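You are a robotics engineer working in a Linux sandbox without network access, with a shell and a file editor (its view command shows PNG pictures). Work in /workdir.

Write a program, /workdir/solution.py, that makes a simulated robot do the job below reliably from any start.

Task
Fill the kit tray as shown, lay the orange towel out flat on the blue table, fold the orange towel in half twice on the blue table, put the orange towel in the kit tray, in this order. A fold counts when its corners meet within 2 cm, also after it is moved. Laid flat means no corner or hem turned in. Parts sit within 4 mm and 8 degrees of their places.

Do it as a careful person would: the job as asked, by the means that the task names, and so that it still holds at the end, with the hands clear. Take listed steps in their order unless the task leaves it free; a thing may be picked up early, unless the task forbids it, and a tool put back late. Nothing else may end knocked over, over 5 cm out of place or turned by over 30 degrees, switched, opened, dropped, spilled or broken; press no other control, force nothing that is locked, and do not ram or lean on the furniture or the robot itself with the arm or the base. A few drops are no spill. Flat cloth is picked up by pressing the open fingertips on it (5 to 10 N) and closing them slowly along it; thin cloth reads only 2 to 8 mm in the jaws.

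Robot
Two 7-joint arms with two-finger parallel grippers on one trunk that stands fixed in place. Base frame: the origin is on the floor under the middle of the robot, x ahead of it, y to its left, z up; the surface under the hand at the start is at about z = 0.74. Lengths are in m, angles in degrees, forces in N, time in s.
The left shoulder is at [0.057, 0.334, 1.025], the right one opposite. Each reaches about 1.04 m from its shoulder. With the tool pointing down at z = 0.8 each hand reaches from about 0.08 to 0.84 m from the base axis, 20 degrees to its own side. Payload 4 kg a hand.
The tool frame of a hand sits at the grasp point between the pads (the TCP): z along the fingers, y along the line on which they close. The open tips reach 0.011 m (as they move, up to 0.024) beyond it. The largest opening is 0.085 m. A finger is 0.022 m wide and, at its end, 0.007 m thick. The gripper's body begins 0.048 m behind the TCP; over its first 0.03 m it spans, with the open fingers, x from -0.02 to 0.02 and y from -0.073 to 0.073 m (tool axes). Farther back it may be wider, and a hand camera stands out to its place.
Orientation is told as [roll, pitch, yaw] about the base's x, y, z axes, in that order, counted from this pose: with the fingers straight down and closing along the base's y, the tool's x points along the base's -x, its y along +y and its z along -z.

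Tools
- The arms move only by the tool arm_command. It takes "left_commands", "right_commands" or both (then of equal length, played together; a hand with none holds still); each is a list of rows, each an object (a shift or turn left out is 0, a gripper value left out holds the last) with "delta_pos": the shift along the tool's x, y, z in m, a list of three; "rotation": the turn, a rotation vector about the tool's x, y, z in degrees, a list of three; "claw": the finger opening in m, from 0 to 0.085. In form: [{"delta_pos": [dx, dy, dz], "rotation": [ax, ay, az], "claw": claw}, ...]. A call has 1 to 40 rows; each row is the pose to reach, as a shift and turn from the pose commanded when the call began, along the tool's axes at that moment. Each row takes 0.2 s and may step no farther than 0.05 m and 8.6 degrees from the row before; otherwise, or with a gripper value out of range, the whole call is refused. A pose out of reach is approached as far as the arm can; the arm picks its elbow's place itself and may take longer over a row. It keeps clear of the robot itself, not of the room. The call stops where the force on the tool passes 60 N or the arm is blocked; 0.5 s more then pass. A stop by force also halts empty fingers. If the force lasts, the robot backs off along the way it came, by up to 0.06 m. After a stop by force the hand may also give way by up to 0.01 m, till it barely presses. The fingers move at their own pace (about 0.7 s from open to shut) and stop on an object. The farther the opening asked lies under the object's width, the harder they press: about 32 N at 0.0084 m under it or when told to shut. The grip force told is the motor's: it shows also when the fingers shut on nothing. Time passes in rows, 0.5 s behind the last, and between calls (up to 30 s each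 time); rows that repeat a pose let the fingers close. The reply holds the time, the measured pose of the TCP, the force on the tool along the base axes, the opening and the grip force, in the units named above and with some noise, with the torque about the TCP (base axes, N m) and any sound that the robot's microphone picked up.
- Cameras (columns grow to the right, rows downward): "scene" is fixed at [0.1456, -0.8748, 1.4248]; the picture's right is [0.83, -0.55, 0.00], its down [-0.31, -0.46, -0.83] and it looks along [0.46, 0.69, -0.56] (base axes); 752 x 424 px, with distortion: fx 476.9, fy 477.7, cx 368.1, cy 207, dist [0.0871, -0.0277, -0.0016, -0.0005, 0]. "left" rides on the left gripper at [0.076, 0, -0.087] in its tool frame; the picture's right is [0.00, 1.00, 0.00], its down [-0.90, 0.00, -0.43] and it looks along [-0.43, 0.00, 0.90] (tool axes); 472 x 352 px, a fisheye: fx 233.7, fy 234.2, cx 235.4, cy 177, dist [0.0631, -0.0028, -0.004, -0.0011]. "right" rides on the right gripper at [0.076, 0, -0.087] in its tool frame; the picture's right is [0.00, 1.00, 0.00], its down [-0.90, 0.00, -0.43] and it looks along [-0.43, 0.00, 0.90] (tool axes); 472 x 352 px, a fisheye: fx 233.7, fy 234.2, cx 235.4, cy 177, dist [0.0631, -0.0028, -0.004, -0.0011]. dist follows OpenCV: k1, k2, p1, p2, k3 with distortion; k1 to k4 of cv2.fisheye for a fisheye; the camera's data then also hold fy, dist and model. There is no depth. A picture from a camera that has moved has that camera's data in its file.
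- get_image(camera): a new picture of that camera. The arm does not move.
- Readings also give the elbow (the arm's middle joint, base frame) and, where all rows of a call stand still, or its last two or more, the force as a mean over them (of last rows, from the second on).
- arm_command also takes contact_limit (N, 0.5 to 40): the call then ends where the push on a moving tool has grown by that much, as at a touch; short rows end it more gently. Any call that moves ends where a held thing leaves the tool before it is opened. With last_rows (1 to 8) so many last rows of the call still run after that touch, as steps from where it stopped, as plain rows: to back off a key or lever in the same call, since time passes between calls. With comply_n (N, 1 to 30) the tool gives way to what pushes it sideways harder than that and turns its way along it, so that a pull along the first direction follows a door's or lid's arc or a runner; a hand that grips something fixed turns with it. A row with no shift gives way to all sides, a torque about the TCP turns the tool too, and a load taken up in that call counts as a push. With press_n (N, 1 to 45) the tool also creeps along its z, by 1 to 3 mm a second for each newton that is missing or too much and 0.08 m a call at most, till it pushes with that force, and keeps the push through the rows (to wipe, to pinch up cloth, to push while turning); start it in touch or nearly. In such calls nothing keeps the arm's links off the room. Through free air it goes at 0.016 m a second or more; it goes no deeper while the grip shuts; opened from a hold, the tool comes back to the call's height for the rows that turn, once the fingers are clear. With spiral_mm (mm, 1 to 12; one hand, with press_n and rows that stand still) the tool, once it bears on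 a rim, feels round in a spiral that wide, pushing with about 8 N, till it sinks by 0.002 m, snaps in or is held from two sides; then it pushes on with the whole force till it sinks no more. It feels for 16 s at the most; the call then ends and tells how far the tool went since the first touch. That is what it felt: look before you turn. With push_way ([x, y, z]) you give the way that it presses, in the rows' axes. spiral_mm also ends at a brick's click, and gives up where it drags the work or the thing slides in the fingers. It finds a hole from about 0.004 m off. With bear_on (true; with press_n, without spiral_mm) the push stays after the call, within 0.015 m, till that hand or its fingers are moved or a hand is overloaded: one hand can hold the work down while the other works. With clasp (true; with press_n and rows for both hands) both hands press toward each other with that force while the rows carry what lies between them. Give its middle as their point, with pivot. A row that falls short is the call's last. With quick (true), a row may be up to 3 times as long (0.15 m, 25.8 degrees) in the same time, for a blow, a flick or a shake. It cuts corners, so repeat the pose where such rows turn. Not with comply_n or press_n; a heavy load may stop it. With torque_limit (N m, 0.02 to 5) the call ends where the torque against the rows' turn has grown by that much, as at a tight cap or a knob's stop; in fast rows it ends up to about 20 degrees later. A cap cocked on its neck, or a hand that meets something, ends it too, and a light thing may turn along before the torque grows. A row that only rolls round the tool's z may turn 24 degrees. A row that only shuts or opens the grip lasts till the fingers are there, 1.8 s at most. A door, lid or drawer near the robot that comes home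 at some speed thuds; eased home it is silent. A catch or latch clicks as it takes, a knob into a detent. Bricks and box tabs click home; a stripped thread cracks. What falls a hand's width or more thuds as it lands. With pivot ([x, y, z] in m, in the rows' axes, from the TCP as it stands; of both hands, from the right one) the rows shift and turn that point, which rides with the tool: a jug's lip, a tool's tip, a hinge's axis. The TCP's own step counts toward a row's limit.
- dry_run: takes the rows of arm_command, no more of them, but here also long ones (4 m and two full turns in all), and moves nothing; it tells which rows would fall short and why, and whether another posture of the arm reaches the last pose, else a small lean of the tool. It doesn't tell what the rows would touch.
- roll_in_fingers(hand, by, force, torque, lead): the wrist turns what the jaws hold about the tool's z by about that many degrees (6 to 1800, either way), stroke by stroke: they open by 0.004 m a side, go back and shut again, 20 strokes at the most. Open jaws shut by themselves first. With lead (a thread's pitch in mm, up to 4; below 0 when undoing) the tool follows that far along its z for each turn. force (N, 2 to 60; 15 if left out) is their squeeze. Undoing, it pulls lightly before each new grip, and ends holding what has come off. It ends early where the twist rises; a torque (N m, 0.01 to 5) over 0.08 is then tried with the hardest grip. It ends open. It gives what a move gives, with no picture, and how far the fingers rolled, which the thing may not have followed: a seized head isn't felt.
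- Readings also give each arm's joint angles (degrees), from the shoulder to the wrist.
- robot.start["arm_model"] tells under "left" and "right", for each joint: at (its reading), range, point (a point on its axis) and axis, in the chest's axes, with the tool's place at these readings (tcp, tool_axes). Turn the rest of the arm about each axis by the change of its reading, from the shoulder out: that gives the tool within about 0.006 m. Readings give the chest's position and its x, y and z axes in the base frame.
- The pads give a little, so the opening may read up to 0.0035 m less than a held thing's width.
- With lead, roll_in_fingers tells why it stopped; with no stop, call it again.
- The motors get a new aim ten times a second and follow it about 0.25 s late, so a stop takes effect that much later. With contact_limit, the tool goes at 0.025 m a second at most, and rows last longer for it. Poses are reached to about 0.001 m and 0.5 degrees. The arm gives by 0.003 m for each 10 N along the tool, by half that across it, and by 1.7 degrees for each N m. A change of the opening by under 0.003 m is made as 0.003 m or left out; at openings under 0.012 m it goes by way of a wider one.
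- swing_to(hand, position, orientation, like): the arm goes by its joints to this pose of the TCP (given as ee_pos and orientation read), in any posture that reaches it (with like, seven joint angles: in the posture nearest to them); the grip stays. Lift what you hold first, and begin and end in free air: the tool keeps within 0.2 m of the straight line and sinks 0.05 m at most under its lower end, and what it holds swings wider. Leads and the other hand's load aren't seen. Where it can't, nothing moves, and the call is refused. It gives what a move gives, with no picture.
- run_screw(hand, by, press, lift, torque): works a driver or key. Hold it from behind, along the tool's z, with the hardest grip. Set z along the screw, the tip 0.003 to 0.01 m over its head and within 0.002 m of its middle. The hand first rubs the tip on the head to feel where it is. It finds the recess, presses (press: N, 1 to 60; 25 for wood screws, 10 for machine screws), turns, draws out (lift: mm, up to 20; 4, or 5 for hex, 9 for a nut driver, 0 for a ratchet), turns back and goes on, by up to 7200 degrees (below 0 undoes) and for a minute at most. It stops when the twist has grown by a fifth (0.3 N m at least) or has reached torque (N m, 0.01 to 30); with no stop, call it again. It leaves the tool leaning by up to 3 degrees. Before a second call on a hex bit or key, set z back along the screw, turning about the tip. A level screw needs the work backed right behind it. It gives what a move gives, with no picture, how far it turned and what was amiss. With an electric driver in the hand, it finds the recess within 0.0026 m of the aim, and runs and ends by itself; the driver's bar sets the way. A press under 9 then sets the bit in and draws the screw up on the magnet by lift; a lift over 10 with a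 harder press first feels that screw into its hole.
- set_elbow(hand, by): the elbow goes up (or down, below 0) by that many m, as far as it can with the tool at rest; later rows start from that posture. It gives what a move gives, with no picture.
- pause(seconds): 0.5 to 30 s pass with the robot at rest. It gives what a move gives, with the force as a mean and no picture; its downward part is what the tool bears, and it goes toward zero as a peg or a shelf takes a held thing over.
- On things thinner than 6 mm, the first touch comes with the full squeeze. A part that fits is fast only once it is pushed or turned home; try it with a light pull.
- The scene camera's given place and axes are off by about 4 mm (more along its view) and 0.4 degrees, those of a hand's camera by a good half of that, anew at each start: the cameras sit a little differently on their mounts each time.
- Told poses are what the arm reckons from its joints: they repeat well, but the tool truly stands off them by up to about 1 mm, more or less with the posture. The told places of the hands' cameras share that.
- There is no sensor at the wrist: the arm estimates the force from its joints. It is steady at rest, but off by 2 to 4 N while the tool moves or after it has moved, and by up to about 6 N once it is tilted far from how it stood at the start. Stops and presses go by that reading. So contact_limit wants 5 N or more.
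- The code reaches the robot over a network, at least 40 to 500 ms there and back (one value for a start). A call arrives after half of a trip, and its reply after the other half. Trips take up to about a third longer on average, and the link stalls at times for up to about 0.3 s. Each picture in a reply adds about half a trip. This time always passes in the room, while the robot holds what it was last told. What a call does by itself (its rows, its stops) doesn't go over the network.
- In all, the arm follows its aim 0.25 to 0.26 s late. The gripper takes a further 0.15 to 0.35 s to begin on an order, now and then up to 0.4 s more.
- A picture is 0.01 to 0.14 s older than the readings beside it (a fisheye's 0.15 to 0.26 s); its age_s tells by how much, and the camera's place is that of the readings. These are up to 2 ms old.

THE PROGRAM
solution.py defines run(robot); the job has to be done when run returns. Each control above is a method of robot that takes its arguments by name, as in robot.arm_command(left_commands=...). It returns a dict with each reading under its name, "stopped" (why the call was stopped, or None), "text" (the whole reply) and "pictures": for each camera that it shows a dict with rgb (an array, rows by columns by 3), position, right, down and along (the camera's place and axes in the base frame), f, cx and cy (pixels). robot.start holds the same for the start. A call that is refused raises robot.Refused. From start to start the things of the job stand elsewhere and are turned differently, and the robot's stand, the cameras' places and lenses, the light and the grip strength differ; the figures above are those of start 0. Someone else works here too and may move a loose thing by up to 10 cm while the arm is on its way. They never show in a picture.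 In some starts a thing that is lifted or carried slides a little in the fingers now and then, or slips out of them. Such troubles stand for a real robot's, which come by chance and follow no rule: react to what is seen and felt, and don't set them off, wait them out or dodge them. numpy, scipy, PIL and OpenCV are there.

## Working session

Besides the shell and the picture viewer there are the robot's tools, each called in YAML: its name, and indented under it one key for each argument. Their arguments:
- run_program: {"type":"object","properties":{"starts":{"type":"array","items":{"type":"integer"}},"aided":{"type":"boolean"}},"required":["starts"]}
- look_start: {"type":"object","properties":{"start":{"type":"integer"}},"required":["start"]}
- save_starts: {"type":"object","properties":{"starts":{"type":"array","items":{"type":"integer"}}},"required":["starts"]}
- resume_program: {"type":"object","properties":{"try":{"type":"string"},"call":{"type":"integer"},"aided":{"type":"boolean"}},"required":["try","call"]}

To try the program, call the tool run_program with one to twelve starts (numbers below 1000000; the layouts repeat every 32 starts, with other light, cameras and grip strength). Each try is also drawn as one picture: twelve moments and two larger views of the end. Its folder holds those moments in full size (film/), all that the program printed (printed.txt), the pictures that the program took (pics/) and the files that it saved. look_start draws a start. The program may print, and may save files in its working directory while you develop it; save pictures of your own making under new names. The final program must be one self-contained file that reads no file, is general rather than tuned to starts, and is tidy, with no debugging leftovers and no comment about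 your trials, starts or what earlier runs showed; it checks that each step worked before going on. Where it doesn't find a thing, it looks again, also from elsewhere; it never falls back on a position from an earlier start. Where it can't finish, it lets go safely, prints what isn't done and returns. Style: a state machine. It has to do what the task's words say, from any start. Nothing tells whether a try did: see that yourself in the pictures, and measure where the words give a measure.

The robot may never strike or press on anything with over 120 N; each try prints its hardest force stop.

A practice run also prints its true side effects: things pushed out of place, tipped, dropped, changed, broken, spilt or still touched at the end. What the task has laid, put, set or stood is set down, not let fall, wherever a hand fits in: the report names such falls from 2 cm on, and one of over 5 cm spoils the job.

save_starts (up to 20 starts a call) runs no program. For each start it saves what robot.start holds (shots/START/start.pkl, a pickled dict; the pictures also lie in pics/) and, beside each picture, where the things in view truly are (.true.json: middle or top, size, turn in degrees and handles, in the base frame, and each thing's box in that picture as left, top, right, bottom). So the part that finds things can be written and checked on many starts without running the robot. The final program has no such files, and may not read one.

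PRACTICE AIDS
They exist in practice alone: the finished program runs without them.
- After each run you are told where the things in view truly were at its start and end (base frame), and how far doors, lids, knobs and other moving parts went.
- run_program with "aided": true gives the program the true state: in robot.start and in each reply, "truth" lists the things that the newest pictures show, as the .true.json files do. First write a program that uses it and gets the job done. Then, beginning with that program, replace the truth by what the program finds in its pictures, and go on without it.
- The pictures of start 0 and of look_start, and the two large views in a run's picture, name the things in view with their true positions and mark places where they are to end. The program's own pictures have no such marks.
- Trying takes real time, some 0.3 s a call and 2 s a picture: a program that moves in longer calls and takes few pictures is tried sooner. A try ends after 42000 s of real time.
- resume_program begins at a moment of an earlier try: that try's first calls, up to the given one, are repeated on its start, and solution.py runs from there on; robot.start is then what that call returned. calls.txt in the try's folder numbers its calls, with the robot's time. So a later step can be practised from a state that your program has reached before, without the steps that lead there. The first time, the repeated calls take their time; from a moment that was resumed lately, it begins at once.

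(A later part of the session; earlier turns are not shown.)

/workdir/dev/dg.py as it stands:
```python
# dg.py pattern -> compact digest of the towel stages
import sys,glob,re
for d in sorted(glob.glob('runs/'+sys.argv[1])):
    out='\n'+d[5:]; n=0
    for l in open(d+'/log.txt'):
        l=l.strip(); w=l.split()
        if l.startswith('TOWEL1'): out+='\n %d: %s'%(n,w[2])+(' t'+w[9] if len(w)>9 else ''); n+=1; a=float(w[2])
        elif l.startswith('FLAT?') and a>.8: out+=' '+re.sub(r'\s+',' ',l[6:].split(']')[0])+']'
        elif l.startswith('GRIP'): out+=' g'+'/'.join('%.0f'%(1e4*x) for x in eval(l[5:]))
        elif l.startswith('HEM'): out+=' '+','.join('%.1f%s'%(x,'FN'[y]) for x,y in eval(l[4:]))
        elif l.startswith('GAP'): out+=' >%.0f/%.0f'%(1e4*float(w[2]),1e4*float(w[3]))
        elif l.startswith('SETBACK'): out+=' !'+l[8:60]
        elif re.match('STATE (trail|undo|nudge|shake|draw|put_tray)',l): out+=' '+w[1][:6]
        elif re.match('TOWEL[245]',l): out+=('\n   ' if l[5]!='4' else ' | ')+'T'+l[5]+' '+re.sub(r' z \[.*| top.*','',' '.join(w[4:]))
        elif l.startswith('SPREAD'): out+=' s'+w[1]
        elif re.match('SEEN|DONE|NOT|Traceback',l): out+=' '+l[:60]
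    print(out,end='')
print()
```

run_program:
  starts: [231,232,233,234,235,236,237,238,239,240,241,242]
  aided: true

```text
start 231: the program ran to its end; ended at 1398 s after 559 calls; force stops 0; side effects: none; picture: runs/097_start231/film.png
truly, at the start (base frame, m): gloss bottle middle [0.492, 0.543, 0.798], turned 161.0 degrees; rain repellent bottle middle [0.408, 0.286, 0.783], turned -151.0 degrees; scent vial middle [0.593, 0.424, 0.773], turned -108.0 degrees; wax pot middle [0.502, 0.434, 0.764], turned -179.0 degrees; applicator block middle [0.453, 0.138, 0.766], turned -88.0 degrees; orange towel middle [0.667, 0.198, 0.76], its own corners [[0.713, 0.27, 0.743], [0.752, 0.132, 0.746], [0.66, 0.066, 0.743], [0.574, 0.352, 0.743]], 36% lying open; blue table top [0.744, -0.01, 0.74], turned -90.0 degrees; kit tray top [0.545, -0.345, 0.744], turned -90.0 degrees; kit tray middle [0.58, -0.345, 0.756], turned -90.0 degrees
truly, at the end (base frame, m): gloss bottle middle [0.702, -0.26, 0.806], turned 88.0 degrees; rain repellent bottle middle [0.704, -0.307, 0.791], turned -134.0 degrees; scent vial middle [0.705, -0.349, 0.781], turned 67.0 degrees; wax pot middle [0.707, -0.401, 0.772], turned 26.0 degrees; applicator block middle [0.708, -0.457, 0.774], turned 92.0 degrees; orange towel middle [0.55, -0.354, 0.756], its own corners [[0.633, -0.425, 0.747], [0.632, -0.421, 0.765], [0.618, -0.44, 0.753], [0.629, -0.434, 0.747]], 27% lying open; blue table top [0.744, -0.01, 0.74], turned -90.0 degrees; kit tray top [0.548, -0.362, 0.744], turned -88.0 degrees; wheel nut middle [0.49, -0.95, 0.755], turned -90.0 degrees; wheel nut middle [0.585, -0.94, 0.755], turned -90.0 degrees; folded t-shirt middle [0.615, 0.978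, 0.769], turned -89.0 degrees; folded t-shirt middle [0.611, 0.968, 0.749], turned -91.0 degrees
Setback in spread_towel: a move ended early (stopped in row 4 (right hand): the held thing left the tool; the commanded pose is now the measured one)
Done: the tray is filled, and the towel lies folded in it.

start 232: the program ran to its end; ended at 1451 s after 550 calls; force stops 0; side effects: none; picture: runs/097_start232/film.png
truly, at the start (base frame, m): gloss bottle middle [0.502, 0.279, 0.798], turned 49.0 degrees; rain repellent bottle middle [0.43, 0.351, 0.783], turned 128.0 degrees; scent vial middle [0.435, -0.001, 0.773], turned -130.0 degrees; wax pot middle [0.428, 0.185, 0.764], turned 45.0 degrees; applicator block middle [0.713, 0.226, 0.766], turned -174.0 degrees; orange towel middle [0.647, 0.055, 0.76], its own corners [[0.697, 0.145, 0.745], [0.744, 0.004, 0.743], [0.683, -0.071, 0.743], [0.518, 0.176, 0.743]], 35% lying open; blue table top [0.744, -0.11, 0.74], turned -90.0 degrees; kit tray top [0.545, -0.445, 0.744], turned -90.0 degrees; kit tray middle [0.58, -0.445, 0.756], turned -90.0 degrees
truly, at the end (base frame, m): gloss bottle middle [0.703, -0.355, 0.806], turned -10.0 degrees; rain repellent bottle middle [0.702, -0.401, 0.791], turned 156.0 degrees; scent vial middle [0.701, -0.444, 0.781], turned 93.0 degrees; wax pot middle [0.699, -0.494, 0.772], turned -76.0 degrees; applicator block middle [0.699, -0.551, 0.774], turned 88.0 degrees; orange towel middle [0.541, -0.439, 0.755], its own corners [[0.623, -0.508, 0.747], [0.622, -0.515, 0.751], [0.622, -0.52, 0.756], [0.623, -0.506, 0.765]], 27% lying open; blue table top [0.744, -0.11, 0.74], turned -90.0 degrees; kit tray top [0.544, -0.447, 0.744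], turned -92.0 degrees; wheel nut middle [0.49, -1.05, 0.755], turned -90.0 degrees; wheel nut middle [0.585, -1.04, 0.755], turned -90.0 degrees
Done: the tray is filled, and the towel lies folded in it.

start 233: the program ran to its end; ended at 1472 s after 593 calls; force stops 0; side effects: none; picture: runs/097_start233/film.png
truly, at the start (base frame, m): gloss bottle middle [0.555, 0.437, 0.798], turned -23.0 degrees; rain repellent bottle middle [0.452, 0.219, 0.783], turned -95.0 degrees; scent vial middle [0.448, 0.323, 0.773], turned 136.0 degrees; wax pot middle [0.416, 0.028, 0.764], turned 95.0 degrees; applicator block middle [0.647, 0.226, 0.766], turned -175.0 degrees; orange towel middle [0.628, 0.051, 0.76], its own corners [[0.67, 0.138, 0.744], [0.726, 0.0, 0.744], [0.638, -0.09, 0.758], [0.52, 0.183, 0.743]], 35% lying open; blue table top [0.744, -0.11, 0.74], turned -90.0 degrees; kit tray top [0.545, -0.445, 0.744], turned -90.0 degrees
truly, at the end (base frame, m): gloss bottle middle [0.785, -0.234, 0.806], turned -115.0 degrees; rain repellent bottle middle [0.779, -0.282, 0.791], turned 49.0 degrees; scent vial middle [0.599, -0.411, 0.755], turned 82.0 degrees; wax pot middle [0.416, 0.028, 0.764], turned 95.0 degrees; applicator block middle [0.647, 0.226, 0.766], turned -175.0 degrees; orange towel middle [0.628, 0.05, 0.76], its own corners [[0.67, 0.138, 0.743], [0.726, 0.0, 0.744], [0.639, -0.093, 0.744], [0.519, 0.182, 0.743]], 36% lying open; blue table top [0.744, -0.11, 0.74], turned -90.0 degrees; kit tray top [0.616, -0.308, 0.744], turned -98.0 degrees; folded t-shirt middle [0.615, 0.878, 0.769], turned -89.0 degrees; folded t-shirt middle [0.611, 0.868, 0.749], turned -91.0 degrees; wheel nut middle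 [0.49, -1.05, 0.755], turned -90.0 degrees; wheel nut middle [0.585, -1.04, 0.755], turned -90.0 degrees
Setback in carry_part: a move ended early (stopped in row 38 (right hand): the held thing left the tool; the commanded pose is now the measured one)
Setback in insert_part: the scent vial does not go into its pocket
Setback in carry_part: a move ended early (stopped in row 20 (right hand): the held thing left the tool; the commanded pose is now the measured one)
Setback in pick_part: the fingers did not close on the scent vial
Setback in pick_part: the fingers did not close on the scent vial
Setback in pick_part: the fingers did not close on the scent vial
Setback in pick_part: the fingers did not close on the scent vial
Setback in pick_part: the fingers did not close on the scent vial
Not done: put the scent vial into its pocket; put the wax pot into its pocket; put the applicator block into its pocket; lay the towel out flat; fold the towel twice; put the towel into the tray.

start 234: the program ran to its end; ended at 1162 s after 505 calls; force stops 0; side effects: none; picture: runs/097_start234/film.png
truly, at the start (base frame, m): gloss bottle middle [0.575, 0.289, 0.798], turned 34.0 degrees; rain repellent bottle middle [0.742, 0.259, 0.783], turned -32.0 degrees; scent vial middle [0.631, 0.483, 0.773], turned -137.0 degrees; wax pot middle [0.436, 0.161, 0.764], turned -6.0 degrees; applicator block middle [0.596, 0.36, 0.766], turned -67.0 degrees; orange towel middle [0.673, 0.144, 0.76], its own corners [[0.721, 0.217, 0.744], [0.757, 0.077, 0.747], [0.675, 0.015, 0.743], [0.569, 0.265, 0.743]], 34% lying open; blue table top [0.744, -0.06, 0.74], turned -90.0 degrees; kit tray top [0.545, -0.395, 0.744], turned -90.0 degrees
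truly, at the end (base frame, m): gloss bottle middle [0.702, -0.3, 0.806], turned -12.0 degrees; rain repellent bottle middle [0.702, -0.348, 0.791], turned 169.0 degrees; scent vial middle [0.702, -0.389, 0.781], turned 53.0 degrees; wax pot middle [0.701, -0.44, 0.772], turned -111.0 degrees; applicator block middle [0.702, -0.496, 0.774], turned 90.0 degrees; orange towel middle [0.547, -0.389, 0.756], its own corners [[0.627, -0.456, 0.766], [0.629, -0.459, 0.747], [0.627, -0.468, 0.748], [0.629, -0.469, 0.753]], 27% lying open; blue table top [0.744, -0.06, 0.74], turned -90.0 degrees; kit tray top [0.545, -0.396, 0.744], turned -90.0 degrees; wheel nut middle [0.49, -1.0, 0.755], turned -90.0 degrees; folded t-shirt middle [0.615, 0.928, 0.769], turned -89.0 degrees; folded t-shirt middle [0.611, 0.918, 0.749], turned -91.0 degrees; wheel nut middle [0.585, -0.99, 0.755], turned -90.0 degrees
Setback in carry_part: a move ended early (stopped in row 17 (right hand): the held thing left the tool; the commanded pose is now the measured one)
Done: the tray is filled, and the towel lies folded in it.

start 235: the program ran to its end; ended at 1557 s after 665 calls; force stops 0; side effects: none; picture: runs/097_start235/film.png
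truly, at the start (base frame, m): gloss bottle middle [0.476, 0.16, 0.798], turned -176.0 degrees; rain repellent bottle middle [0.718, 0.434, 0.783], turned -135.0 degrees; scent vial middle [0.625, 0.462, 0.773], turned -76.0 degrees; wax pot middle [0.52, 0.34, 0.764], turned -53.0 degrees; applicator block middle [0.517, 0.249, 0.766], turned -134.0 degrees; orange towel middle [0.679, 0.124, 0.76], its own corners [[0.727, 0.196, 0.744], [0.765, 0.055, 0.744], [0.653, -0.015, 0.752], [0.59, 0.248, 0.743]], 36% lying open; blue table top [0.794, -0.06, 0.74], turned -90.0 degrees; kit tray top [0.595, -0.395, 0.744], turned -90.0 degrees
truly, at the end (base frame, m): gloss bottle middle [0.753, -0.299, 0.806], turned 138.0 degrees; rain repellent bottle middle [0.753, -0.348, 0.791], turned -141.0 degrees; scent vial middle [0.753, -0.388, 0.781], turned -83.0 degrees; wax pot middle [0.752, -0.44, 0.772], turned -64.0 degrees; applicator block middle [0.751, -0.497, 0.774], turned 90.0 degrees; orange towel middle [0.589, -0.388, 0.755], its own corners [[0.675, -0.459, 0.747], [0.669, -0.448, 0.747], [0.672, -0.455, 0.764], [0.67, -0.467, 0.747]], 27% lying open; blue table top [0.794, -0.06, 0.74], turned -90.0 degrees; kit tray top [0.595, -0.396, 0.744], turned -90.0 degrees; wheel nut middle [0.54, -1.0, 0.755], turned -90.0 degrees; folded t-shirt middle [0.665, 0.928, 0.769], turned -89.0 degrees; folded t-shirt middle [0.661, 0.918, 0.749], turned -91.0 degrees; wheel nut middle [0.635, -0.99, 0.755], turned -90.0 degrees
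Setback in pick_towel_up: the fingers missed a layer of the towel
Setback in pick_towel_up: the fingers missed a layer of the towel
Done: the tray is filled, and the towel lies folded in it.

start 236: the program ran to its end; ended at 1812 s after 719 calls; force stops 0; side effects: none; picture: runs/097_start236/film.png
truly, at the start (base frame, m): gloss bottle middle [0.583, 0.283, 0.798], turned 81.0 degrees; rain repellent bottle middle [0.732, 0.223, 0.783], turned 79.0 degrees; scent vial middle [0.554, 0.095, 0.773], turned -8.0 degrees; wax pot middle [0.506, 0.17, 0.764], turned 90.0 degrees; applicator block middle [0.761, 0.288, 0.766], turned 90.0 degrees; orange towel middle [0.767, 0.047, 0.76], its own corners [[0.814, 0.124, 0.744], [0.853, -0.023, 0.745], [0.767, -0.088, 0.758], [0.677, 0.193, 0.743]], 35% lying open; blue table top [0.844, -0.11, 0.74], turned -90.0 degrees; kit tray top [0.645, -0.445, 0.744], turned -90.0 degrees; folded t-shirt middle [0.715, 0.878, 0.769], turned -89.0 degrees; folded t-shirt middle [0.711, 0.868, 0.749], turned -91.0 degrees
truly, at the end (base frame, m): gloss bottle middle [0.803, -0.348, 0.806], turned 35.0 degrees; rain repellent bottle middle [0.803, -0.397, 0.791], turned 117.0 degrees; scent vial middle [0.803, -0.437, 0.781], turned -9.0 degrees; wax pot middle [0.802, -0.488, 0.772], turned -15.0 degrees; applicator block middle [0.802, -0.546, 0.774], turned 90.0 degrees; orange towel middle [0.636, -0.433, 0.757], its own corners [[0.725, -0.492, 0.752], [0.728, -0.496, 0.747], [0.725, -0.49, 0.764], [0.727, -0.496, 0.758]], 26% lying open; blue table top [0.844, -0.11, 0.74], turned -90.0 degrees; kit tray top [0.645, -0.445, 0.744], turned -90.0 degrees; folded t-shirt middle [0.715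, 0.878, 0.769], turned -89.0 degrees
Done: the tray is filled, and the towel lies folded in it.

start 237: the program ran to its end; ended at 1176 s after 485 calls; force stops 0; side effects: none; picture: runs/097_start237/film.png
truly, at the start (base frame, m): gloss bottle middle [0.512, 0.421, 0.798], turned -148.0 degrees; rain repellent bottle middle [0.579, 0.376, 0.783], turned -33.0 degrees; scent vial middle [0.576, 0.486, 0.773], turned -163.0 degrees; wax pot middle [0.519, 0.203, 0.764], turned 9.0 degrees; applicator block middle [0.66, 0.535, 0.766], turned 7.0 degrees; orange towel middle [0.747, 0.222, 0.761], its own corners [[0.809, 0.298, 0.745], [0.834, 0.156, 0.743], [0.751, 0.086, 0.758], [0.658, 0.362, 0.743]], 35% lying open; blue table top [0.844, -0.01, 0.74], turned -90.0 degrees; kit tray top [0.645, -0.345, 0.744], turned -90.0 degrees
truly, at the end (base frame, m): gloss bottle middle [0.802, -0.249, 0.806], turned 152.0 degrees; rain repellent bottle middle [0.803, -0.297, 0.791], turned -36.0 degrees; scent vial middle [0.802, -0.337, 0.781], turned -178.0 degrees; wax pot middle [0.802, -0.389, 0.772], turned -95.0 degrees; applicator block middle [0.803, -0.445, 0.774], turned -90.0 degrees; orange towel middle [0.647, -0.338, 0.756], its own corners [[0.728, -0.402, 0.767], [0.728, -0.407, 0.747], [0.728, -0.416, 0.749], [0.729, -0.416, 0.755]], 26% lying open; blue table top [0.844, -0.01, 0.74], turned -90.0 degrees; kit tray top [0.645, -0.345, 0.744], turned -90.0 degrees; wheel nut middle [0.59, -0.95, 0.755], turned -90.0 degrees
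Setback in insert_part: the wax pot does not go into its pocket
Done: the tray is filled, and the towel lies folded in it.

start 238: the program ran to its end; ended at 1967 s after 783 calls; force stops 0; side effects: none; picture: runs/097_start238/film.png
truly, at the start (base frame, m): gloss bottle middle [0.485, -0.045, 0.798], turned -96.0 degrees; rain repellent bottle middle [0.72, 0.401, 0.783], turned 45.0 degrees; scent vial middle [0.511, 0.31, 0.773], turned 19.0 degrees; wax pot middle [0.674, 0.282, 0.764], turned 23.0 degrees; applicator block middle [0.603, 0.214, 0.766], turned -167.0 degrees; orange towel middle [0.634, 0.036, 0.76], its own corners [[0.698, 0.1, 0.745], [0.712, -0.045, 0.744], [0.601, -0.1, 0.757], [0.564, 0.163, 0.743]], 35% lying open; blue table top [0.744, -0.11, 0.74], turned -90.0 degrees; kit tray top [0.545, -0.445, 0.744], turned -90.0 degrees
truly, at the end (base frame, m): gloss bottle middle [0.702, -0.347, 0.806], turned -126.0 degrees; rain repellent bottle middle [0.703, -0.397, 0.791], turned -104.0 degrees; scent vial middle [0.703, -0.436, 0.781], turned 34.0 degrees; wax pot middle [0.702, -0.488, 0.772], turned -116.0 degrees; applicator block middle [0.702, -0.545, 0.774], turned 90.0 degrees; orange towel middle [0.637, -0.053, 0.744], its own corners [[0.52, -0.265, 0.743], [0.722, -0.161, 0.743], [0.759, 0.155, 0.744], [0.437, 0.066, 0.757]], 94% lying open; blue table top [0.744, -0.11, 0.74], turned -90.0 degrees; kit tray top [0.545, -0.445, 0.744], turned -90.0 degrees; leaflet middle [0.91, -0.423, 0.873], turned -86.0 degrees; kit carton middle [0.98, 0.01, 0.8], turned -73.0 degrees; kit tray middle [0.58, -0.445, 0.756], turned -90.0 degrees

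start 239: the program ran to its end; ended at 1347 s after 532 calls; force stops 0; side effects: none; picture: runs/097_start239/film.png
truly, at the start (base frame, m): gloss bottle middle [0.513, 0.045, 0.798], turned 87.0 degrees; rain repellent bottle middle [0.501, 0.458, 0.783], turned -32.0 degrees; scent vial middle [0.589, 0.422, 0.773], turned -170.0 degrees; wax pot middle [0.491, 0.214, 0.764], turned 89.0 degrees; applicator block middle [0.698, 0.484, 0.766], turned -35.0 degrees; orange towel middle [0.671, 0.072, 0.76], its own corners [[0.719, 0.143, 0.744], [0.756, 0.001, 0.744], [0.656, -0.064, 0.743], [0.579, 0.229, 0.743]], 36% lying open; blue table top [0.794, -0.06, 0.74], turned -90.0 degrees; kit tray top [0.595, -0.395, 0.744], turned -90.0 degrees
truly, at the end (base frame, m): gloss bottle middle [0.752, -0.298, 0.806], turned 41.0 degrees; rain repellent bottle middle [0.752, -0.345, 0.791], turned -69.0 degrees; scent vial middle [0.752, -0.386, 0.781], turned -178.0 degrees; wax pot middle [0.751, -0.438, 0.772], turned -16.0 degrees; applicator block middle [0.753, -0.495, 0.774], turned 90.0 degrees; orange towel middle [0.59, -0.384, 0.755], its own corners [[0.672, -0.452, 0.765], [0.669, -0.444, 0.747], [0.674, -0.463, 0.747], [0.676, -0.463, 0.753]], 26% lying open; blue table top [0.794, -0.06, 0.74], turned -90.0 degrees; kit tray top [0.595, -0.395, 0.744], turned -90.0 degrees; wheel nut middle [0.54, -1.0, 0.755], turned -90.0 degrees; folded t-shirt middle [0.665, 0.928, 0.769], turned -89.0 degrees; folded t-shirt middle [0.661, 0.918, 0.749], turned -91.0 degrees; wheel nut middle [0.635, -0.99, 0.755], turned -90.0 degrees
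Done: the tray is filled, and the towel lies folded in it.

start 240: the program ran to its end; ended at 1323 s after 543 calls; force stops 0; side effects: none; picture: runs/097_start240/film.png
truly, at the start (base frame, m): gloss bottle middle [0.517, 0.497, 0.798], turned -119.0 degrees; rain repellent bottle middle [0.601, 0.395, 0.783], turned -161.0 degrees; scent vial middle [0.721, 0.452, 0.773], turned -92.0 degrees; wax pot middle [0.7, 0.385, 0.764], turned -12.0 degrees; applicator block middle [0.495, 0.307, 0.766], turned 150.0 degrees; orange towel middle [0.719, 0.194, 0.76], its own corners [[0.757, 0.282, 0.744], [0.819, 0.148, 0.746], [0.757, 0.075, 0.743], [0.593, 0.315, 0.743]], 35% lying open; blue table top [0.794, -0.01, 0.74], turned -90.0 degrees; kit tray top [0.595, -0.345, 0.744], turned -90.0 degrees; kit tray middle [0.63, -0.345, 0.756], turned -90.0 degrees
truly, at the end (base frame, m): gloss bottle middle [0.754, -0.254, 0.806], turned 158.0 degrees; rain repellent bottle middle [0.754, -0.3, 0.791], turned -155.0 degrees; scent vial middle [0.753, -0.341, 0.781], turned -117.0 degrees; wax pot middle [0.752, -0.394, 0.772], turned -139.0 degrees; applicator block middle [0.752, -0.449, 0.774], turned 89.0 degrees; orange towel middle [0.6, -0.339, 0.756], its own corners [[0.674, -0.412, 0.765], [0.68, -0.408, 0.747], [0.678, -0.419, 0.747], [0.677, -0.423, 0.751]], 26% lying open; blue table top [0.794, -0.01, 0.74], turned -90.0 degrees; kit tray top [0.596, -0.347, 0.744], turned -91.0 degrees; wheel nut middle [0.54, -0.95, 0.755], turned -90.0 degrees; wheel nut middle [0.635, -0.94, 0.755], turned -90.0 degrees
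Done: the tray is filled, and the towel lies folded in it.

start 241: the program ran to its end; ended at 1532 s after 638 calls; force stops 0; side effects: none; picture: runs/097_start241/film.png
truly, at the start (base frame, m): gloss bottle middle [0.651, 0.308, 0.798], turned -83.0 degrees; rain repellent bottle middle [0.529, 0.196, 0.783], turned 178.0 degrees; scent vial middle [0.717, 0.123, 0.773], turned -160.0 degrees; wax pot middle [0.503, 0.105, 0.764], turned -97.0 degrees; applicator block middle [0.739, 0.393, 0.766], turned -135.0 degrees; orange towel middle [0.706, -0.001, 0.76], its own corners [[0.722, 0.058, 0.743], [0.811, -0.032, 0.748], [0.75, -0.125, 0.743], [0.57, 0.11, 0.743]], 35% lying open; blue table top [0.794, -0.16, 0.74], turned -90.0 degrees; kit tray top [0.595, -0.495, 0.744], turned -90.0 degrees
truly, at the end (base frame, m): gloss bottle middle [0.757, -0.405, 0.806], turned -129.0 degrees; rain repellent bottle middle [0.756, -0.453, 0.791], turned -168.0 degrees; scent vial middle [0.756, -0.494, 0.781], turned -131.0 degrees; wax pot middle [0.755, -0.545, 0.772], turned 156.0 degrees; applicator block middle [0.753, -0.602, 0.774], turned 89.0 degrees; orange towel middle [0.591, -0.484, 0.756], its own corners [[0.672, -0.552, 0.765], [0.669, -0.555, 0.747], [0.674, -0.56, 0.751], [0.672, -0.561, 0.757]], 26% lying open; blue table top [0.794, -0.16, 0.74], turned -90.0 degrees; kit tray top [0.598, -0.498, 0.744], turned -91.0 degrees; folded t-shirt middle [0.665, 0.828, 0.769], turned -89.0 degrees; folded t-shirt middle [0.661, 0.818, 0.749], turned -91.0 degrees
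Done: the tray is filled, and the towel lies folded in it.

start 242: the program ran to its end; ended at 1553 s after 657 calls; force stops 0; side effects: none; picture: runs/097_start242/film.png
truly, at the start (base frame, m): gloss bottle middle [0.488, 0.161, 0.798], turned 3.0 degrees; rain repellent bottle middle [0.457, 0.005, 0.783], turned 8.0 degrees; scent vial middle [0.707, 0.235, 0.773], turned 18.0 degrees; wax pot middle [0.713, 0.159, 0.764], turned 24.0 degrees; applicator block middle [0.434, 0.297, 0.766], turned 177.0 degrees; orange towel middle [0.607, -0.036, 0.76], its own corners [[0.657, 0.05, 0.745], [0.707, -0.083, 0.745], [0.635, -0.171, 0.758], [0.482, 0.088, 0.743]], 36% lying open; blue table top [0.744, -0.21, 0.74], turned -90.0 degrees; kit tray top [0.545, -0.545, 0.744], turned -90.0 degrees; kit tray middle [0.58, -0.545, 0.756], turned -90.0 degrees; folded t-shirt middle [0.615, 0.778, 0.769], turned -89.0 degrees; folded t-shirt middle [0.611, 0.768, 0.749], turned -91.0 degrees
truly, at the end (base frame, m): gloss bottle middle [0.703, -0.449, 0.806], turned -57.0 degrees; rain repellent bottle middle [0.702, -0.498, 0.791], turned -98.0 degrees; scent vial middle [0.702, -0.539, 0.781], turned -127.0 degrees; wax pot middle [0.702, -0.591, 0.772], turned 39.0 degrees; applicator block middle [0.702, -0.645, 0.774], turned 90.0 degrees; orange towel middle [0.547, -0.539, 0.756], its own corners [[0.628, -0.601, 0.768], [0.626, -0.611, 0.747], [0.626, -0.619, 0.75], [0.629, -0.616, 0.755]], 26% lying open; blue table top [0.744, -0.21, 0.74], turned -90.0 degrees; kit tray top [0.545, -0.546, 0.744], turned -90.0 degrees; folded t-shirt middle [0.615, 0.778, 0.769], turned -89.0 degrees; folded t-shirt middle [0.611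, 0.768, 0.749], turned -91.0 degrees
Done: the tray is filled, and the towel lies folded in it.
```

```bash
cd /workdir && python3 dev/dg.py "097_*" | sed -E 's/ [0-9.]+[FN](,[0-9.]+[FN])*//; s/ \[[0-9 ]+\]//; s/ >[0-9/]+//' | tr -d '\n' | sed 's/097_/\n/g'
```

```text
start231 !V0 0: 0.35 t75 g41/23 !a move ended early (stopped in row 4 (right hand): t 1: 0.98 t8 g41/29   T2 357 176 L (-1 -12) R (1 2) s2.2 s10.0 g99 | T4 184 176 (-1 -15) (5 -10) (3 -12) MAX 15 s17.5 g125   T5 192 182 (-1 -13) (1 -7) (0 -1) MAX 13 s17.1 !V0 shake_ g52 trail_ 2: 0.49 t23 g35/43 3: 0.51 t23 4: 0.50 t23 g41/23 5: 0.46 t32  g35 trail_ 6: 0.41 t33 g49/43 7: 0.34 t45 g43 trail_ 8: 0.56 t27  g29 trail_ 9: 0.41 t35 g43/49 10: 0.74 t27 g35/29 11: 0.98 t8 g29/43   T2 356 176 L (-2 -11) R (1 -6) s0.0 s11.0 g93 | T4 182 182 (-11 -19) (-2 -17) (-3 -12) MAX 22 s17.0 g104   T5 189 187 (-14 -19) (-3 -13) (1 -4) MAX 24 s15.0
start232 !V0 0: 0.34 t76 g44/27 1: 0.96 t13 g40/27   T2 362 176 L (8 -13) R (2 2) s1.4 s2.2 g96 | T4 183 178 (11 -17) (17 -11) (15 -12) MAX 21 s24.8 shake_ g80 trail_ 2: 0.31 t42 g88/24 g24 3: 0.57 t37 g72/27 g48 4: 0.98 t10 g32/44   T2 359 172 L (2 -6) R (-4 -1) s3.2 s6.1 g96 | T4 179 177 (-4 -17) (0 -14) (2 -11) MAX 17 s17.0 g112   T5 187 180 (-4 -14) (-7 -13) (2 1) MAX 17 s15.0 !V0 shake_ g84 trail_ 5: 0.36 t45 g44/40 6: 0.60 t19 g40/36 7: 0.61 t19 g44/27 8: 0.97 t8 g36/68   T2 358 174 L (3 -7) R (-2 -2) s1.0 s6.1 g112 | T4 178 177 (-4 -19) (-5 -18) (-5 -15) MAX 19 s19.0 g108   T5 185 177 (-1 -14) (-1 -9) (-0 -2) MAX 14 s16.0
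start233 !V0 !a move ended early (stopped in row 38 (right hand):  !the scent vial does not go into its pocket !a move ended early (stopped in row 20 (right hand):  nudge_ nudge_ nudge_ nudge_ !the fingers did not close on the scent vial !the fingers did not close on the scent vial !the fingers did not close on the scent vial !the fingers did not close on the scent vial nudge_ nudge_ nudge_ nudge_ !the fingers did not close on the scent vial nudge_ nudge_ nudge_ nudge_ nudge_ nudge_ nudge_ nudge_ nudge_ nudge_ nudge_ nudge_ nudge_ nudge_ nudge_ nudge_ nudge_ nudge_
start234 !V0 !a move ended early (stopped in row 17 (right hand):  0: 0.34 t75 g44/32 1: 0.96 t11 g44/32   T2 357 175 L (-1 -13) R (-1 0) s0.0 s10.0 g97 | T4 181 178 (-2 -16) (4 -12) (5 -12) MAX 16 s16.1 g115   T5 193 181 (-2 -10) (-1 -3) (-5 8) MAX 18 s14.0 !V0 shake_ g64 trail_ 2: 0.35 t32 g87/48 g48 3: 0.42 t36 g39/48 4: 0.57 t30 g44/28 5: 0.96 t9 g39/28   T2 358 177 L (-1 -13) R (2 -0) s0.0 s11.0 g124 | T4 176 178 (1 -11) (1 -12) (-1 -12) MAX 12 s13.0 g131   T5 183 179 (2 -13) (-0 -12) (2 -3) MAX 13 s15.0
start235 !V0 0: 0.35 t77 g60/28 1: 0.98 t11 g44/28   T2 359 177 L (2 -15) R (-2 -1) s0.0 s13.0 g113 | T4 178 176 (-2 -15) (4 -13) (6 -12) MAX 15 s14.9 g131   T5 189 180 (2 -14) (1 -11) (0 -1) MAX 14 s16.8 !V0 shake_ g85 trail_ 2: 0.32 t49 g69/32 g64 3: 0.33 t42 4: 0.38 t40 g32/39 5: 0.63 t27 g32/39 6: 0.76 t33 g28/37 7: 0.89 t25 g28/23 8: 0.96 t14 g28/32   T2 356 175 L (0 -10) R (-2 -2) s1.4 s10.0 g103 | T4 185 177 (-5 -22) (-2 -15) (0 -13) MAX 22 s20.0 shake_ g76 trail_ 9: 0.32 t63 g69/32 g0 !the fingers missed a layer of the towel 10: 0.34 t49 g32/80 g0 !the fingers missed a layer of the towel 11: 0.34 t45 g80/28 g39 12: 0.72 t19 g64/28 g39 13: 0.98 t10 g48/28   T2 361 177 L (7 -9) R (-1 -3) s1.0 s6.0 g85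 | T4 184 173 (4 -14) (9 -7) (10 -5) MAX 14 s17.0 g108   T5 193 181 (-3 -12) (3 -4) (-3 7) MAX 19 s15.1
start236 !V0 0: 0.34 t74 g72/29 g44 1: 0.96 t18 g40/32 2: 0.98 t10 g44/32   T2 359 176 L (1 -15) R (0 0) s1.4 s13.0 g96 | T4 179 179 (2 -12) (3 -10) (3 -10) MAX 12 s12.0 g137   T5 189 182 (2 -13) (3 -10) (3 -0) MAX 13 s16.1 !V0 shake_ g85 trail_ 3: 0.27 t44 g40/85 4: 0.51 t24 g48/56 5: 0.52 t20 g72/52 g32 6: 0.45 t29  g40 trail_ 7: 0.45 t31 g36 trail_ 8: 0.72 t31 g52/64 g40 9: 0.91 t18 g29/48 10: 0.98 t8 g44/32   T2 360 178 L (-4 -11) R (-11 5) s13.0 s12.2 g92 | T4 178 183 (-3 -15) (-5 -17) (4 -21) MAX 22 s21.4 shake_ g68 trail_ 11: 0.32 t48 g40/52 12: 0.41 t34 13: 0.41 t34 g29/85 g81 14: 0.82 t26 g44/81 g60 15: 0.84 t34 g29/56 16: 0.99 t11 g44/32   T2 359 177 L (-3 -12) R (-7 14) s14.8 s11.2 g100 | T4 181 182 (-2 -9) (3 -4) (9 -16) MAX 18 s17.5 g140   T5 188 184 (1 -6) (-0 -2) (2 -6) MAX 7 s8.1
start237 !V0 !the wax pot does not go into its pocket 0: 0.33 t80 g43/28 1: 0.97 t12 g40/28   T2 359 177 L (6 -13) R (1 -1) s0.0 s11.0 g105 | T4 180 175 (3 -14) (8 -11) (8 -10) MAX 15 s16.6 g127   T5 188 181 (1 -12) (3 -7) (4 2) MAX 14 s15.5 !V0 shake_ g68 trail_ 2: 0.32 t49 g59/31 3: 0.68 t35 g28/40 4: 0.99 t10 g40/28   T2 356 175 L (0 -9) R (-2 -3) s1.4 s8.2 g133 | T4 177 179 (-1 -14) (-2 -15) (-0 -12) MAX 15 s14.0 g127   T5 183 183 (1 -14) (-0 -14) (-0 -5) MAX 14 s18.0
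start238 !V0 0: 0.35 t77 g44/22 1: 0.98 t11 g41/30   T2 360 179 L (6 -14) R (-0 -3) s1.0 s11.0 g107 | T4 180 175 (6 -13) (11 -13) (11 -9) MAX 17 s18.0 g111   T5 190 179 (5 -11) (7 -9) (3 11) MAX 22 s15.3 !V0 shake_ g85 trail_ 2: 0.34 t44 g78/81 g41/78 3: 0.53 t35 g41/48 4: 0.55 t22 g30/56 5: 0.58 t32  g70 g52 trail_ 6: 0.34 t47 g30/41 7: 0.39 t42 g41 trail_ 8: 0.71 t31 g44/41 9: 0.83 t25 g44/41 10: 0.81 t31 g41/33 11: 0.98 t9 g30/59   T2 360 177 L (6 -15) R (-7 -1) s4.5 s15.0 g85 | T4 184 181 (4 -3) (0 -18) (5 -15) MAX 18 s22.8 shake_ g89 trail_ 12: 0.31 t52 g22/48 13: 0.30 t54 g70/67 g70/78 14: 0.36 t26 15: 0.38 t30  g81 g63 trail_ 16: 0.39 t48 g33/81 g70 17: 0.84 t31 g37/30 18: 0.97 t11 g30/41   T2 359 179 L (8 -16) R (-9 -3) s6.7 s14.0 g89 | T4 184 183 (3 -6) (-2 -20) (5 -15) MAX 20 s23.0 shake_ g67 trail_ 19: 0.32 t50 g70/81 g81/41 20: 0.53 t29 g37/63 g63
start239 !V0 0: 0.35 t75 g73/32 g66 1: 0.97 t12 g38/32   T2 358 176 L (2 -11) R (-2 -2) s1.0 s10.0 g123 | T4 178 176 (2 -13) (1 -14) (2 -13) MAX 14 s15.0 g133   T5 192 180 (3 -12) (0 -11) (-3 6) MAX 19 s15.8 !V0 shake_ g84 trail_ 2: 0.26 t48 g66/32 g80 3: 0.29 t52 4: 0.28 t48 g32/80 g109 5: 0.63 t45 g46/80 g84 6: 0.89 t19 g63/28 g77 7: 0.98 t9 g46/32   T2 358 176 L (1 -13) R (-0 -1) s0.0 s11.0 g140 | T4 177 181 (0 -12) (2 -12) (3 -11) MAX 12 s14.0 g133   T5 191 180 (3 -11) (1 -11) (-3 8) MAX 20 s14.0
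start240 !V0 0: 0.35 t76 g39/27 1: 0.96 t11 g60/27 2: 0.98 t8 g39/27   T2 359 178 L (3 -19) R (-2 -4) s1.0 s15.3 g84 | T4 182 176 (3 -11) (1 -10) (4 -7) MAX 11 s13.0 g123   T5 192 183 (3 -9) (1 -8) (1 5) MAX 14 s12.4 !V0 shake_ g75 trail_ 3: 0.34 t47 g36/45 4: 0.59 t37 g39/45 5: 0.59 t33 g27/39 6: 0.72 t24 g39/27 7: 0.98 t9 g39/27   T2 360 179 L (4 -14) R (1 -4) s1.0 s12.6 g81 | T4 184 176 (4 -13) (4 -13) (4 -8) MAX 14 s15.0 g129   T5 192 180 (3 -11) (4 -7) (6 4) MAX 15 s14.3
start241 !V0 0: 0.34 t75 g45/27 1: 0.96 t14 g45/27   T2 358 176 L (1 -16) R (-2 -4) s1.0 s13.0 g135 | T4 178 179 (1 -10) (-3 -19) (-2 -16) MAX 19 s19.0 g99   T5 190 184 (0 -8) (-1 -10) (-7 8) MAX 19 s13.0 !V0 shake_ g63 trail_ 2: 0.47 t29 g51/51 3: 0.51 t23 g39/36 4: 0.50 t20  g48 trail_ 5: 0.48 t38 g45/48 6: 0.54 t18 g48/48 7: 0.35 t49  g39 trail_ 8: 0.53 t33 g75/36 g45 9: 0.84 t23 g39/33 10: 0.96 t12 g48/33   T2 361 176 L (7 -22) R (-0 -3) s0.0 s18.4 g108 | T4 180 174 (8 -15) (10 -14) (10 -11) MAX 17 s20.2 shake_ g51 trail_ 11: 0.35 t41 g84/72 g87/72 12: 0.70 t34 g33/39 13: 0.98 t7 g45/27   T2 354 177 L (-1 -14) R (1 3) s2.0 s13.0 g81 | T4 173 183 (0 -12) (3 -15) (1 -17) MAX 17 s18.1 g123   T5 182 183 (-0 -9) (2 -8) (-3 -3) MAX 9 s11.2
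start242 !V0 0: 0.35 t80 g39/23 1: 0.97 t12 g39/28   T2 358 178 L (4 -12) R (-2 0) s0.0 s10.3 g103 | T4 178 178 (2 -12) (-3 -16) (-2 -16) MAX 16 s14.0 g129   T5 183 180 (2 -12) (-2 -14) (1 -4) MAX 14 s16.5 !V0 shake_ g80 trail_ 2: 0.49 t24 g39/48 3: 0.50 t20 g39/32 4: 0.47 t26  g37 trail_ 5: 0.37 t43 g32/48 6: 0.28 t36 7: 0.37 t36 g44/39 8: 0.74 t41 g39/28 9: 0.98 t10 g44/28   T2 356 176 L (-2 -12) R (3 -1) s1.0 s11.0 g113 | T4 177 180 (1 -16) (2 -19) (-1 -19) MAX 19 s24.0 shake_ g53 trail_ 10: 0.49 t22 g44/48 11: 0.51 t21 g37/28 12: 0.47 t26  g53 trail_ 13: 0.39 t34 g48/39 14: 0.73 t25 g32/39 15: 0.97 t12 g39/28   T2 354 178 L (2 -11) R (-1 1) s1.0 s11.0 g80 | T4 178 177 (2 -14) (-3 -18) (-3 -18) MAX 18 s17.0 g124   T5 184 180 (1 -15) (-2 -18) (-2 -10) MAX 18 s19.1
```

```bash
cd /workdir; grep -E "^(STATE (nudge|pick|carry|insert|set_)|SETB|PART scent|PLAN|DEPTH)" runs/097_start233/log.txt | sed -n 12,75p | cut -c1-130; sed -n 70,290p src/d_plan.py
```

```text
DEPTH 0.7
PART scent survey [1.6 0.6 0. ] lean 0/0 
PLAN right <0.453 0.218 0.795 h60 t0 r0> <0.702 -0.396 0.803 h-90 t0 r0> 0.5937897481359992 True
STATE pick_part
STATE carry_part
SETBACK a move ended early (stopped in row 38 (right hand): the held thing left the tool; the commanded pose is now the measured o
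PART scent survey [ 0.9 -0.1  0. ] lean 0/0 
PLAN right <0.634 -0.234 0.768 h76 t-35 r0> <0.611 -0.244 0.794 h9 t55 r0> 4.4308588681745835 False
STATE pick_part
STATE carry_part
STATE set_part_down
PLAN right <0.624 -0.242 0.795 h15 t0 r0> <0.703 -0.396 0.803 h90 t0 r0> 0.7551332861790255 True
STATE pick_part
STATE carry_part
STATE insert_part
DEPTH 1.9
DEPTH 1.9
PART scent survey [1.6 0.9 0. ] lean 0/0 
PART scent close [ 1.1 -0.   0. ] lean 0/0 
PLAN right <0.448 0.320 0.795 h60 t20 r0> <0.702 -0.440 0.803 h90 t20 r0> 1.967075671537115 True
STATE pick_part
PART scent again q0.78 [-0.1  0.7  0. ] lean 0/0 
STATE carry_part
STATE insert_part
PART scent held [  0.  -16.3  10.1] lean 0/8 
DEPTH 32.4
DEPTH 32.4
SETBACK the scent vial does not go into its pocket
PART scent survey [2.4 0.3 0. ] lean 0/0 
PART scent close [1.8 0.9 0. ] lean 0/0 
PLAN right <0.714 -0.272 0.795 h60 t0 r0> <0.703 -0.432 0.803 h-89 t0 r0> 0.7869364542513255 True
STATE pick_part
PART scent again q0.84 [ 0.3 -0.1  0. ] lean 0/0 
STATE carry_part
SETBACK a move ended early (stopped in row 20 (right hand): the held thing left the tool; the commanded pose is now the measured o
PART scent survey [-0.9 -1.6 10.2] lean 90/90 
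PART scent close [-1.6 -0.3 -0.5] lean 90/90 
STATE nudge_part
PART scent close [-0.5 -0.6 -0.5] lean 90/90 
STATE nudge_part
PART scent close [-0.6 -0.1 -0.5] lean 90/90 
STATE nudge_part
PART scent close [-1.7 -0.1 -0.5] lean 90/90 
STATE nudge_part
PART scent close [-0.7 -0.4 -0.5] lean 90/90 
PLAN right <0.624 -0.336 0.775 h4 t15 r0> <0.484 -0.043 0.771 h5 t15 r0> 5.639915115990973 False
STATE pick_part
PART scent again q0.81 [-2.8 -0.4 -0.5] lean 90/90 
SETBACK the fingers did not close on the scent vial
PART scent survey [-0.2 -4.5 10.7] lean 94/90 
PART scent close [-1.3 -1.  -0.5] lean 90/90 
PLAN right <0.620 -0.246 0.775 h10 t15 r0> <0.466 -0.047 0.771 h35 t15 r0> 2.767449075409131 False
STATE pick_part
PART scent again q0.69 [-1.9 -1.8 -0.5] lean 90/90 
SETBACK the fingers did not close on the scent vial
PART scent survey [ 1.4 -3.7 12. ] lean 82/90 
PART scent close [-1.1 -1.2 -0.5] lean 90/90 
PLAN left <0.600 -0.177 0.772 h-161 t-35 r0> <0.509 -0.107 0.798 h-44 t55 r0> 7.014701018302293 False
STATE pick_part
PART scent again q0.55 [ 1.8 -0.7 -0.5] lean 90/90 
SETBACK the fingers did not close on the scent vial
PART scent survey [ 2.8 -2.8 12. ] lean 82/90 
PART scent close [-1.3 -1.8 -2.5] lean 90/90 
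PLAN left <0.517 -0.131 0.772 h-162 t-35 r0> <0.434 -0.057 0.798 h-46 t55 r0> 6.985156782050228 False
        across_width = abs(self.part.axes[:, 0] @ self.pose.axes[:, 1]) > 0.7
        return self.part.kind.width if across_width else self.part.kind.length

    @property
    def opening(self):
        return self.span + self.play

    def is_held_at(self, width):
        return abs(width - self.span + self.part.kind.give) < 0.004

    def carried_to(self, pose):
        """Where the part is once the hand has gone to that pose."""
        turn = pose.axes @ self.pose.axes.T
        return Part(self.part.kind, pose.p + turn @ (self.part.middle - self.pose.p), turn @ self.part.axes)

    def pitch(self):
        """How far the part leans toward the camera; as much more tilt stands it up."""
        axis = self.part.axes[:, 2]
        return np.degrees(np.arctan2(axis @ unit(self.pose.head), axis[2]))

    def setting_on(self, spot, head, tilt):
        """The pose that rests the part on the spot."""
        pose = Pose(self.pose.p, head, tilt)
        part = self.carried_to(pose)
        return pose.shifted(spot - at_height(part.middle, part.points[:, 2].min()))


@dataclass(frozen=True)
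class Transfer:
    grasp: Grasp
    place: Pose
    cost: float
    into_pocket: bool = False


POCKET_PLAY = 0.004  # how far the fingers must at least open among the seated parts
NUDGE_OPENING = 0.008
LEAST_TILT, MOST_TILT = -36, 66


def grasps_of(part, terrain):
    kind = part.kind
    if abs(part.lean - 90) < 75:
        heads, tilts = azimuth(part.axes[:, 2]) + np.array([0, 180]), (-35, -25, 0, 15, 30, 45, 55, 62)
        levels = kind.grip_height, kind.height / 2, 0.014
    else:
        heads = azimuth(part.axes[:, 0]) + np.arange(0, 360, 15 if kind.is_round else 90)
        tilts = (0, 10, 20, 30, 40, 50, 60) if part.lean < 90 else (-35, -28, 0, 25, 55, 62)
        levels = [kind.grip_height if part.lean < 90 else kind.height - kind.grip_height]
    bites = [bite for bite in (0.015, 0.009, 0.003) if bite + kind.height - kind.grip_height > 0.010]

    def ways(hand, head, tilt, level, bite):
        for play in (0.022, 0.009):
            pose = Pose.of_tips(part.place(UP * level), wrap(head), tilt, width=kind.width)
            grasp = Grasp(hand, pose.shifted(bite * pose.axes[:, 2]), part, play)
            cost = terrain.awkwardness(hand, grasp.pose, grasp.opening)
            if cost < np.inf and not part.contains_any(grasp.pose.p + hand_points(grasp.opening) @ pose.axes.T):
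                yield replace(grasp, cost=cost + 100 * (0.015 - bite) + 150 * (0.022 - play))

    found = [cheapest(ways(*way)) for way in itertools.product(HANDS, heads, tilts, levels, bites)]
    return sorted(filter(None, found), key=lambda grasp: grasp.cost)


def cheapest(options):
    return min((o for o in options if o and o.cost < np.inf), key=lambda o: o.cost, default=None)


def unlike(grasps):
    """The cheapest of the grasps that hold the part the same way."""
    kept = {}
    for grasp in grasps:
        depth = round(np.linalg.norm(grasp.pose.p - grasp.part.place(np.zeros(3))), 3)
        kept.setdefault((grasp.hand, grasp.span, depth, round(grasp.pose.tilt + grasp.pitch())), grasp)
    return list(kept.values())


def plan_insertion(grasps, tray, terrain):
    def options(grasp):
        kind, tilt = grasp.part.kind, grasp.pose.tilt + grasp.pitch()
        squared = 0 if grasp.span == kind.width else 90
        for turn in range(0, 360, 15 if kind.is_round else 180) if LEAST_TILT < tilt < MOST_TILT else ():
            place = grasp.setting_on(tray.pocket(kind), wrap(tray.ahead + squared + turn), tilt)
            cost = terrain.awkwardness(grasp.hand, place, grasp.span + POCKET_PLAY)
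            yield Transfer(grasp, place, grasp.cost + cost, into_pocket=True)

    return cheapest(option for grasp in unlike(grasps) for option in options(grasp))


def plan_set_down(grasp, tilt, spots, terrain, turns=range(-120, 121, 30)):
    """The best way to rest the part, with the hand at this tilt, on the first spot that allows it."""
    for spot in spots if LEAST_TILT < tilt < MOST_TILT else ():
        places = [grasp.setting_on(spot, azimuth(spot - SHOULDER[grasp.hand]) + turn, tilt) for turn in turns]
        best = cheapest(Transfer(grasp, place, grasp.cost + terrain.awkwardness(grasp.hand, place, grasp.opening))
                        for place in places)
        if best:
            return best
    return None


def nearest(spots, point, count):
    return spots[np.argsort(np.linalg.norm(spots - point, axis=1))[:count]]


def plan_handover(grasps, tray, terrain):
    """Moves the part to a spot from where a hand can take it on to its pocket."""
    part = grasps[0].part
    spots = terrain.free_spots(part.kind.length / 2 + 0.035)
    stretch = [np.linalg.norm((spots - SHOULDER[hand])[:, :2], axis=1) for hand in HANDS]
    spots = spots[np.argsort(np.max(stretch, axis=0))[:24:4]]
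    options = []
    for grasp, spot in itertools.product(unlike(grasps)[:3], spots):
        for turns in [range(-120, 121, 30)] if part.kind.is_round else [(-30,), (30,), (90,)]:
            first = plan_set_down(grasp, grasp.pose.tilt + grasp.pitch(), [spot], terrain, turns)
            second = first and plan_insertion(grasps_of(grasp.carried_to(first.place), terrain), tray, terrain)
            if second:
                options.append(replace(first, cost=first.cost + second.cost))
        if len(options) >= 3:
            break
    return cheapest(options)


def plan_righting(grasps, terrain):
    """Stands a fallen part up, or else lays it so that this can be done next."""
    part = grasps[0].part
    spots = terrain.free_spots(0.06)
    handy = nearest(spots, terrain.table.point(0.12, 0.0), 12)
    choices = np.vstack([nearest(spots, part.middle, 6), handy])
    if part.lean > 135:
        return cheapest(plan_set_down(grasp, grasp.pose.tilt + by, choices, terrain)
                        for grasp in unlike(grasps) for by in (90, -90))
    standing = cheapest(plan_set_down(grasp, grasp.pose.tilt + grasp.pitch(), choices, terrain) for grasp in grasps)
    return standing or cheapest(
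        plan_set_down(grasp, grasp.pose.tilt + grasp.pitch() - 90 * np.sign(grasp.pitch()), handy, terrain,
                      (-30, 0, 30) if grasp.pitch() < 0 else (-120, 120)) for grasp in grasps)


def plan_transfer(part, tray, terrain):
    """The next move on the part's way into its pocket, or None."""
    grasps = grasps_of(part, terrain)
    if not grasps:
        return None
    if part.lean > 15:
        return plan_righting(grasps, terrain)
    direct = plan_insertion(grasps, tray, terrain)
    if direct and direct.cost < 3:
        return direct
    handover = plan_handover(grasps, tray, terrain)
    return cheapest([direct, handover and replace(handover, cost=handover.cost + 1)])


def plan_nudge(part, terrain):
    """Rolls or slides a hemmed-in part toward open ground, under the fingertips."""
    crest = at_height(part.middle, part.points[:, 2].max())
    handy = terrain.table.point(0.15, 0.0)
    goal = min((spot for spot in terrain.free_spots(0.06) if flat_distance(spot, crest) > 0.04),
               key=lambda spot: 2 * flat_distance(spot, crest) + flat_distance(spot, handy), default=handy)
    onward = azimuth(lowest_route(crest, goal, nearer_hand(crest), 0, 0.025, terrain)[:4][-1] - crest)
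    lies = abs(part.lean - 90) < 30
    options = []
    for veer, hand, turn, tilt, lead in itertools.product(range(0, 360, 90 if lies else 45), HANDS, range(0, 360, 90),
                                                          (0, 15, 30), (-0.006, -0.002, 0.002)):
        way = azimuth(part.axes[:, 2 * lies]) + veer
        if terrain.overlap(part.points + 0.012 * unit(way), 0.0) > 0.006:
            continue
        start = Pose.of_tips(crest + lead * unit(way), wrap(way + turn), tilt, width=NUDGE_OPENING)
        end = start.shifted((0.012 - 2 * lead) * unit(way))
        cost = sum(terrain.awkwardness(hand, pose, NUDGE_OPENING) for pose in (start, end))
        options.append(Transfer(Grasp(hand, start, part), end, cost + abs(wrap(way - onward)) / 5 + 400 * lead))
    return cheapest(options)


def lowest_route(start, goal, hand, tilt, radius, terrain):
    """A way over the table that goes round things rather than over them."""
    table = terrain.table
    spots = table.point(*np.mgrid[0:0.47:0.01, -0.9:0.9:0.01])
    stretch = np.linalg.norm((spots - SHOULDER[hand])[..., :2], axis=-1)
    ends = [flat_distance(end, SHOULDER[hand]) for end in (start, goal)]
    closest, farthest = min(0.3 + WRIST_BEHIND_TCP * np.sin(np.radians(tilt)), *ends), max(0.68, *ends)
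    toll = (1 + 150 * (terrain.height(spots, radius) - TABLE_Z) + 3 * ~table.carries(spots, 0.06)
            + 10 * ~table.carries(spots, 0.025) + 100 * ((stretch < closest) | (stretch > farthest))).ravel()
    spots = spots.reshape(-1, 3)
    a, b = cKDTree(spots).query_pairs(0.023, output_type="ndarray").T
    roads = csr_matrix(((toll[a] + toll[b]) * np.linalg.norm(spots[a] - spots[b], axis=1), (a, b)), (len(spots),) * 2)
    first, last = (np.linalg.norm((spots - end)[:, :2], axis=1).argmin() for end in (start, goal))
    _, onward = dijkstra(roads, directed=False, indices=last, return_predecessors=True)
    route = [first]
    while route[-1] != last:
        route.append(onward[route[-1]])
    return np.vstack([at_height(start, TABLE_Z), spots[route[1:-1]], at_height(goal, TABLE_Z)])


def carry_path(grasp, start, end, terrain, clearance=0.011):
    """Poses that take the part from above one pose to above the other, close over what is below it."""
    hand, kind = grasp.hand, grasp.part.kind
    route = lowest_route(start.p, end.p, hand, max(start.tilt, end.tilt), kind.length / 2 + 0.02, terrain)
    travelled = np.r_[0, np.cumsum(np.linalg.norm(np.diff(route, axis=0), axis=1) + 1e-6)]
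    turns = wrist_turn(hand, start), wrist_turn(hand, end)
    count = int(max(travelled[-1] / 0.018, np.hypot(turns[1] - turns[0], end.tilt - start.tilt) / 5)) + 2
    poses, heights = [], []
    for share in np.linspace(0, 1, count):
        p = np.array([np.interp(share * travelled[-1], travelled, column) for column in route.T])
        bearing, turn = azimuth(p - SHOULDER[hand]), np.interp(share, (0, 1), turns)
        tilt = np.interp(share, (0, 1), (start.tilt, end.tilt))
        eased = [Pose(at_height(p, start.p[2] + 0.05), bearing + less, tilt) for less in np.linspace(turn, 0, 21)]
        pose = next((pose for pose in eased if in_reach(hand, pose)), None) or within_reach(hand, eased[0])
        load = np.vstack([pose.p + hand_points(grasp.span) @ pose.axes.T, grasp.carried_to(pose).points])
        poses.append(pose)
        rise = terrain.overlap(load, 0.008)
        hurdle = load[:, 2].min() + rise - TABLE_Z
        heights.append(pose.p[2] + rise + clearance + min(2 * hurdle, 0.0075 if grasp.part.lean < 15 else 0.024))
    heights = ndimage.maximum_filter1d(heights, 3)
    return [replace(pose, p=at_height(pose.p, z)) for pose, z in zip(poses, heights)]
```

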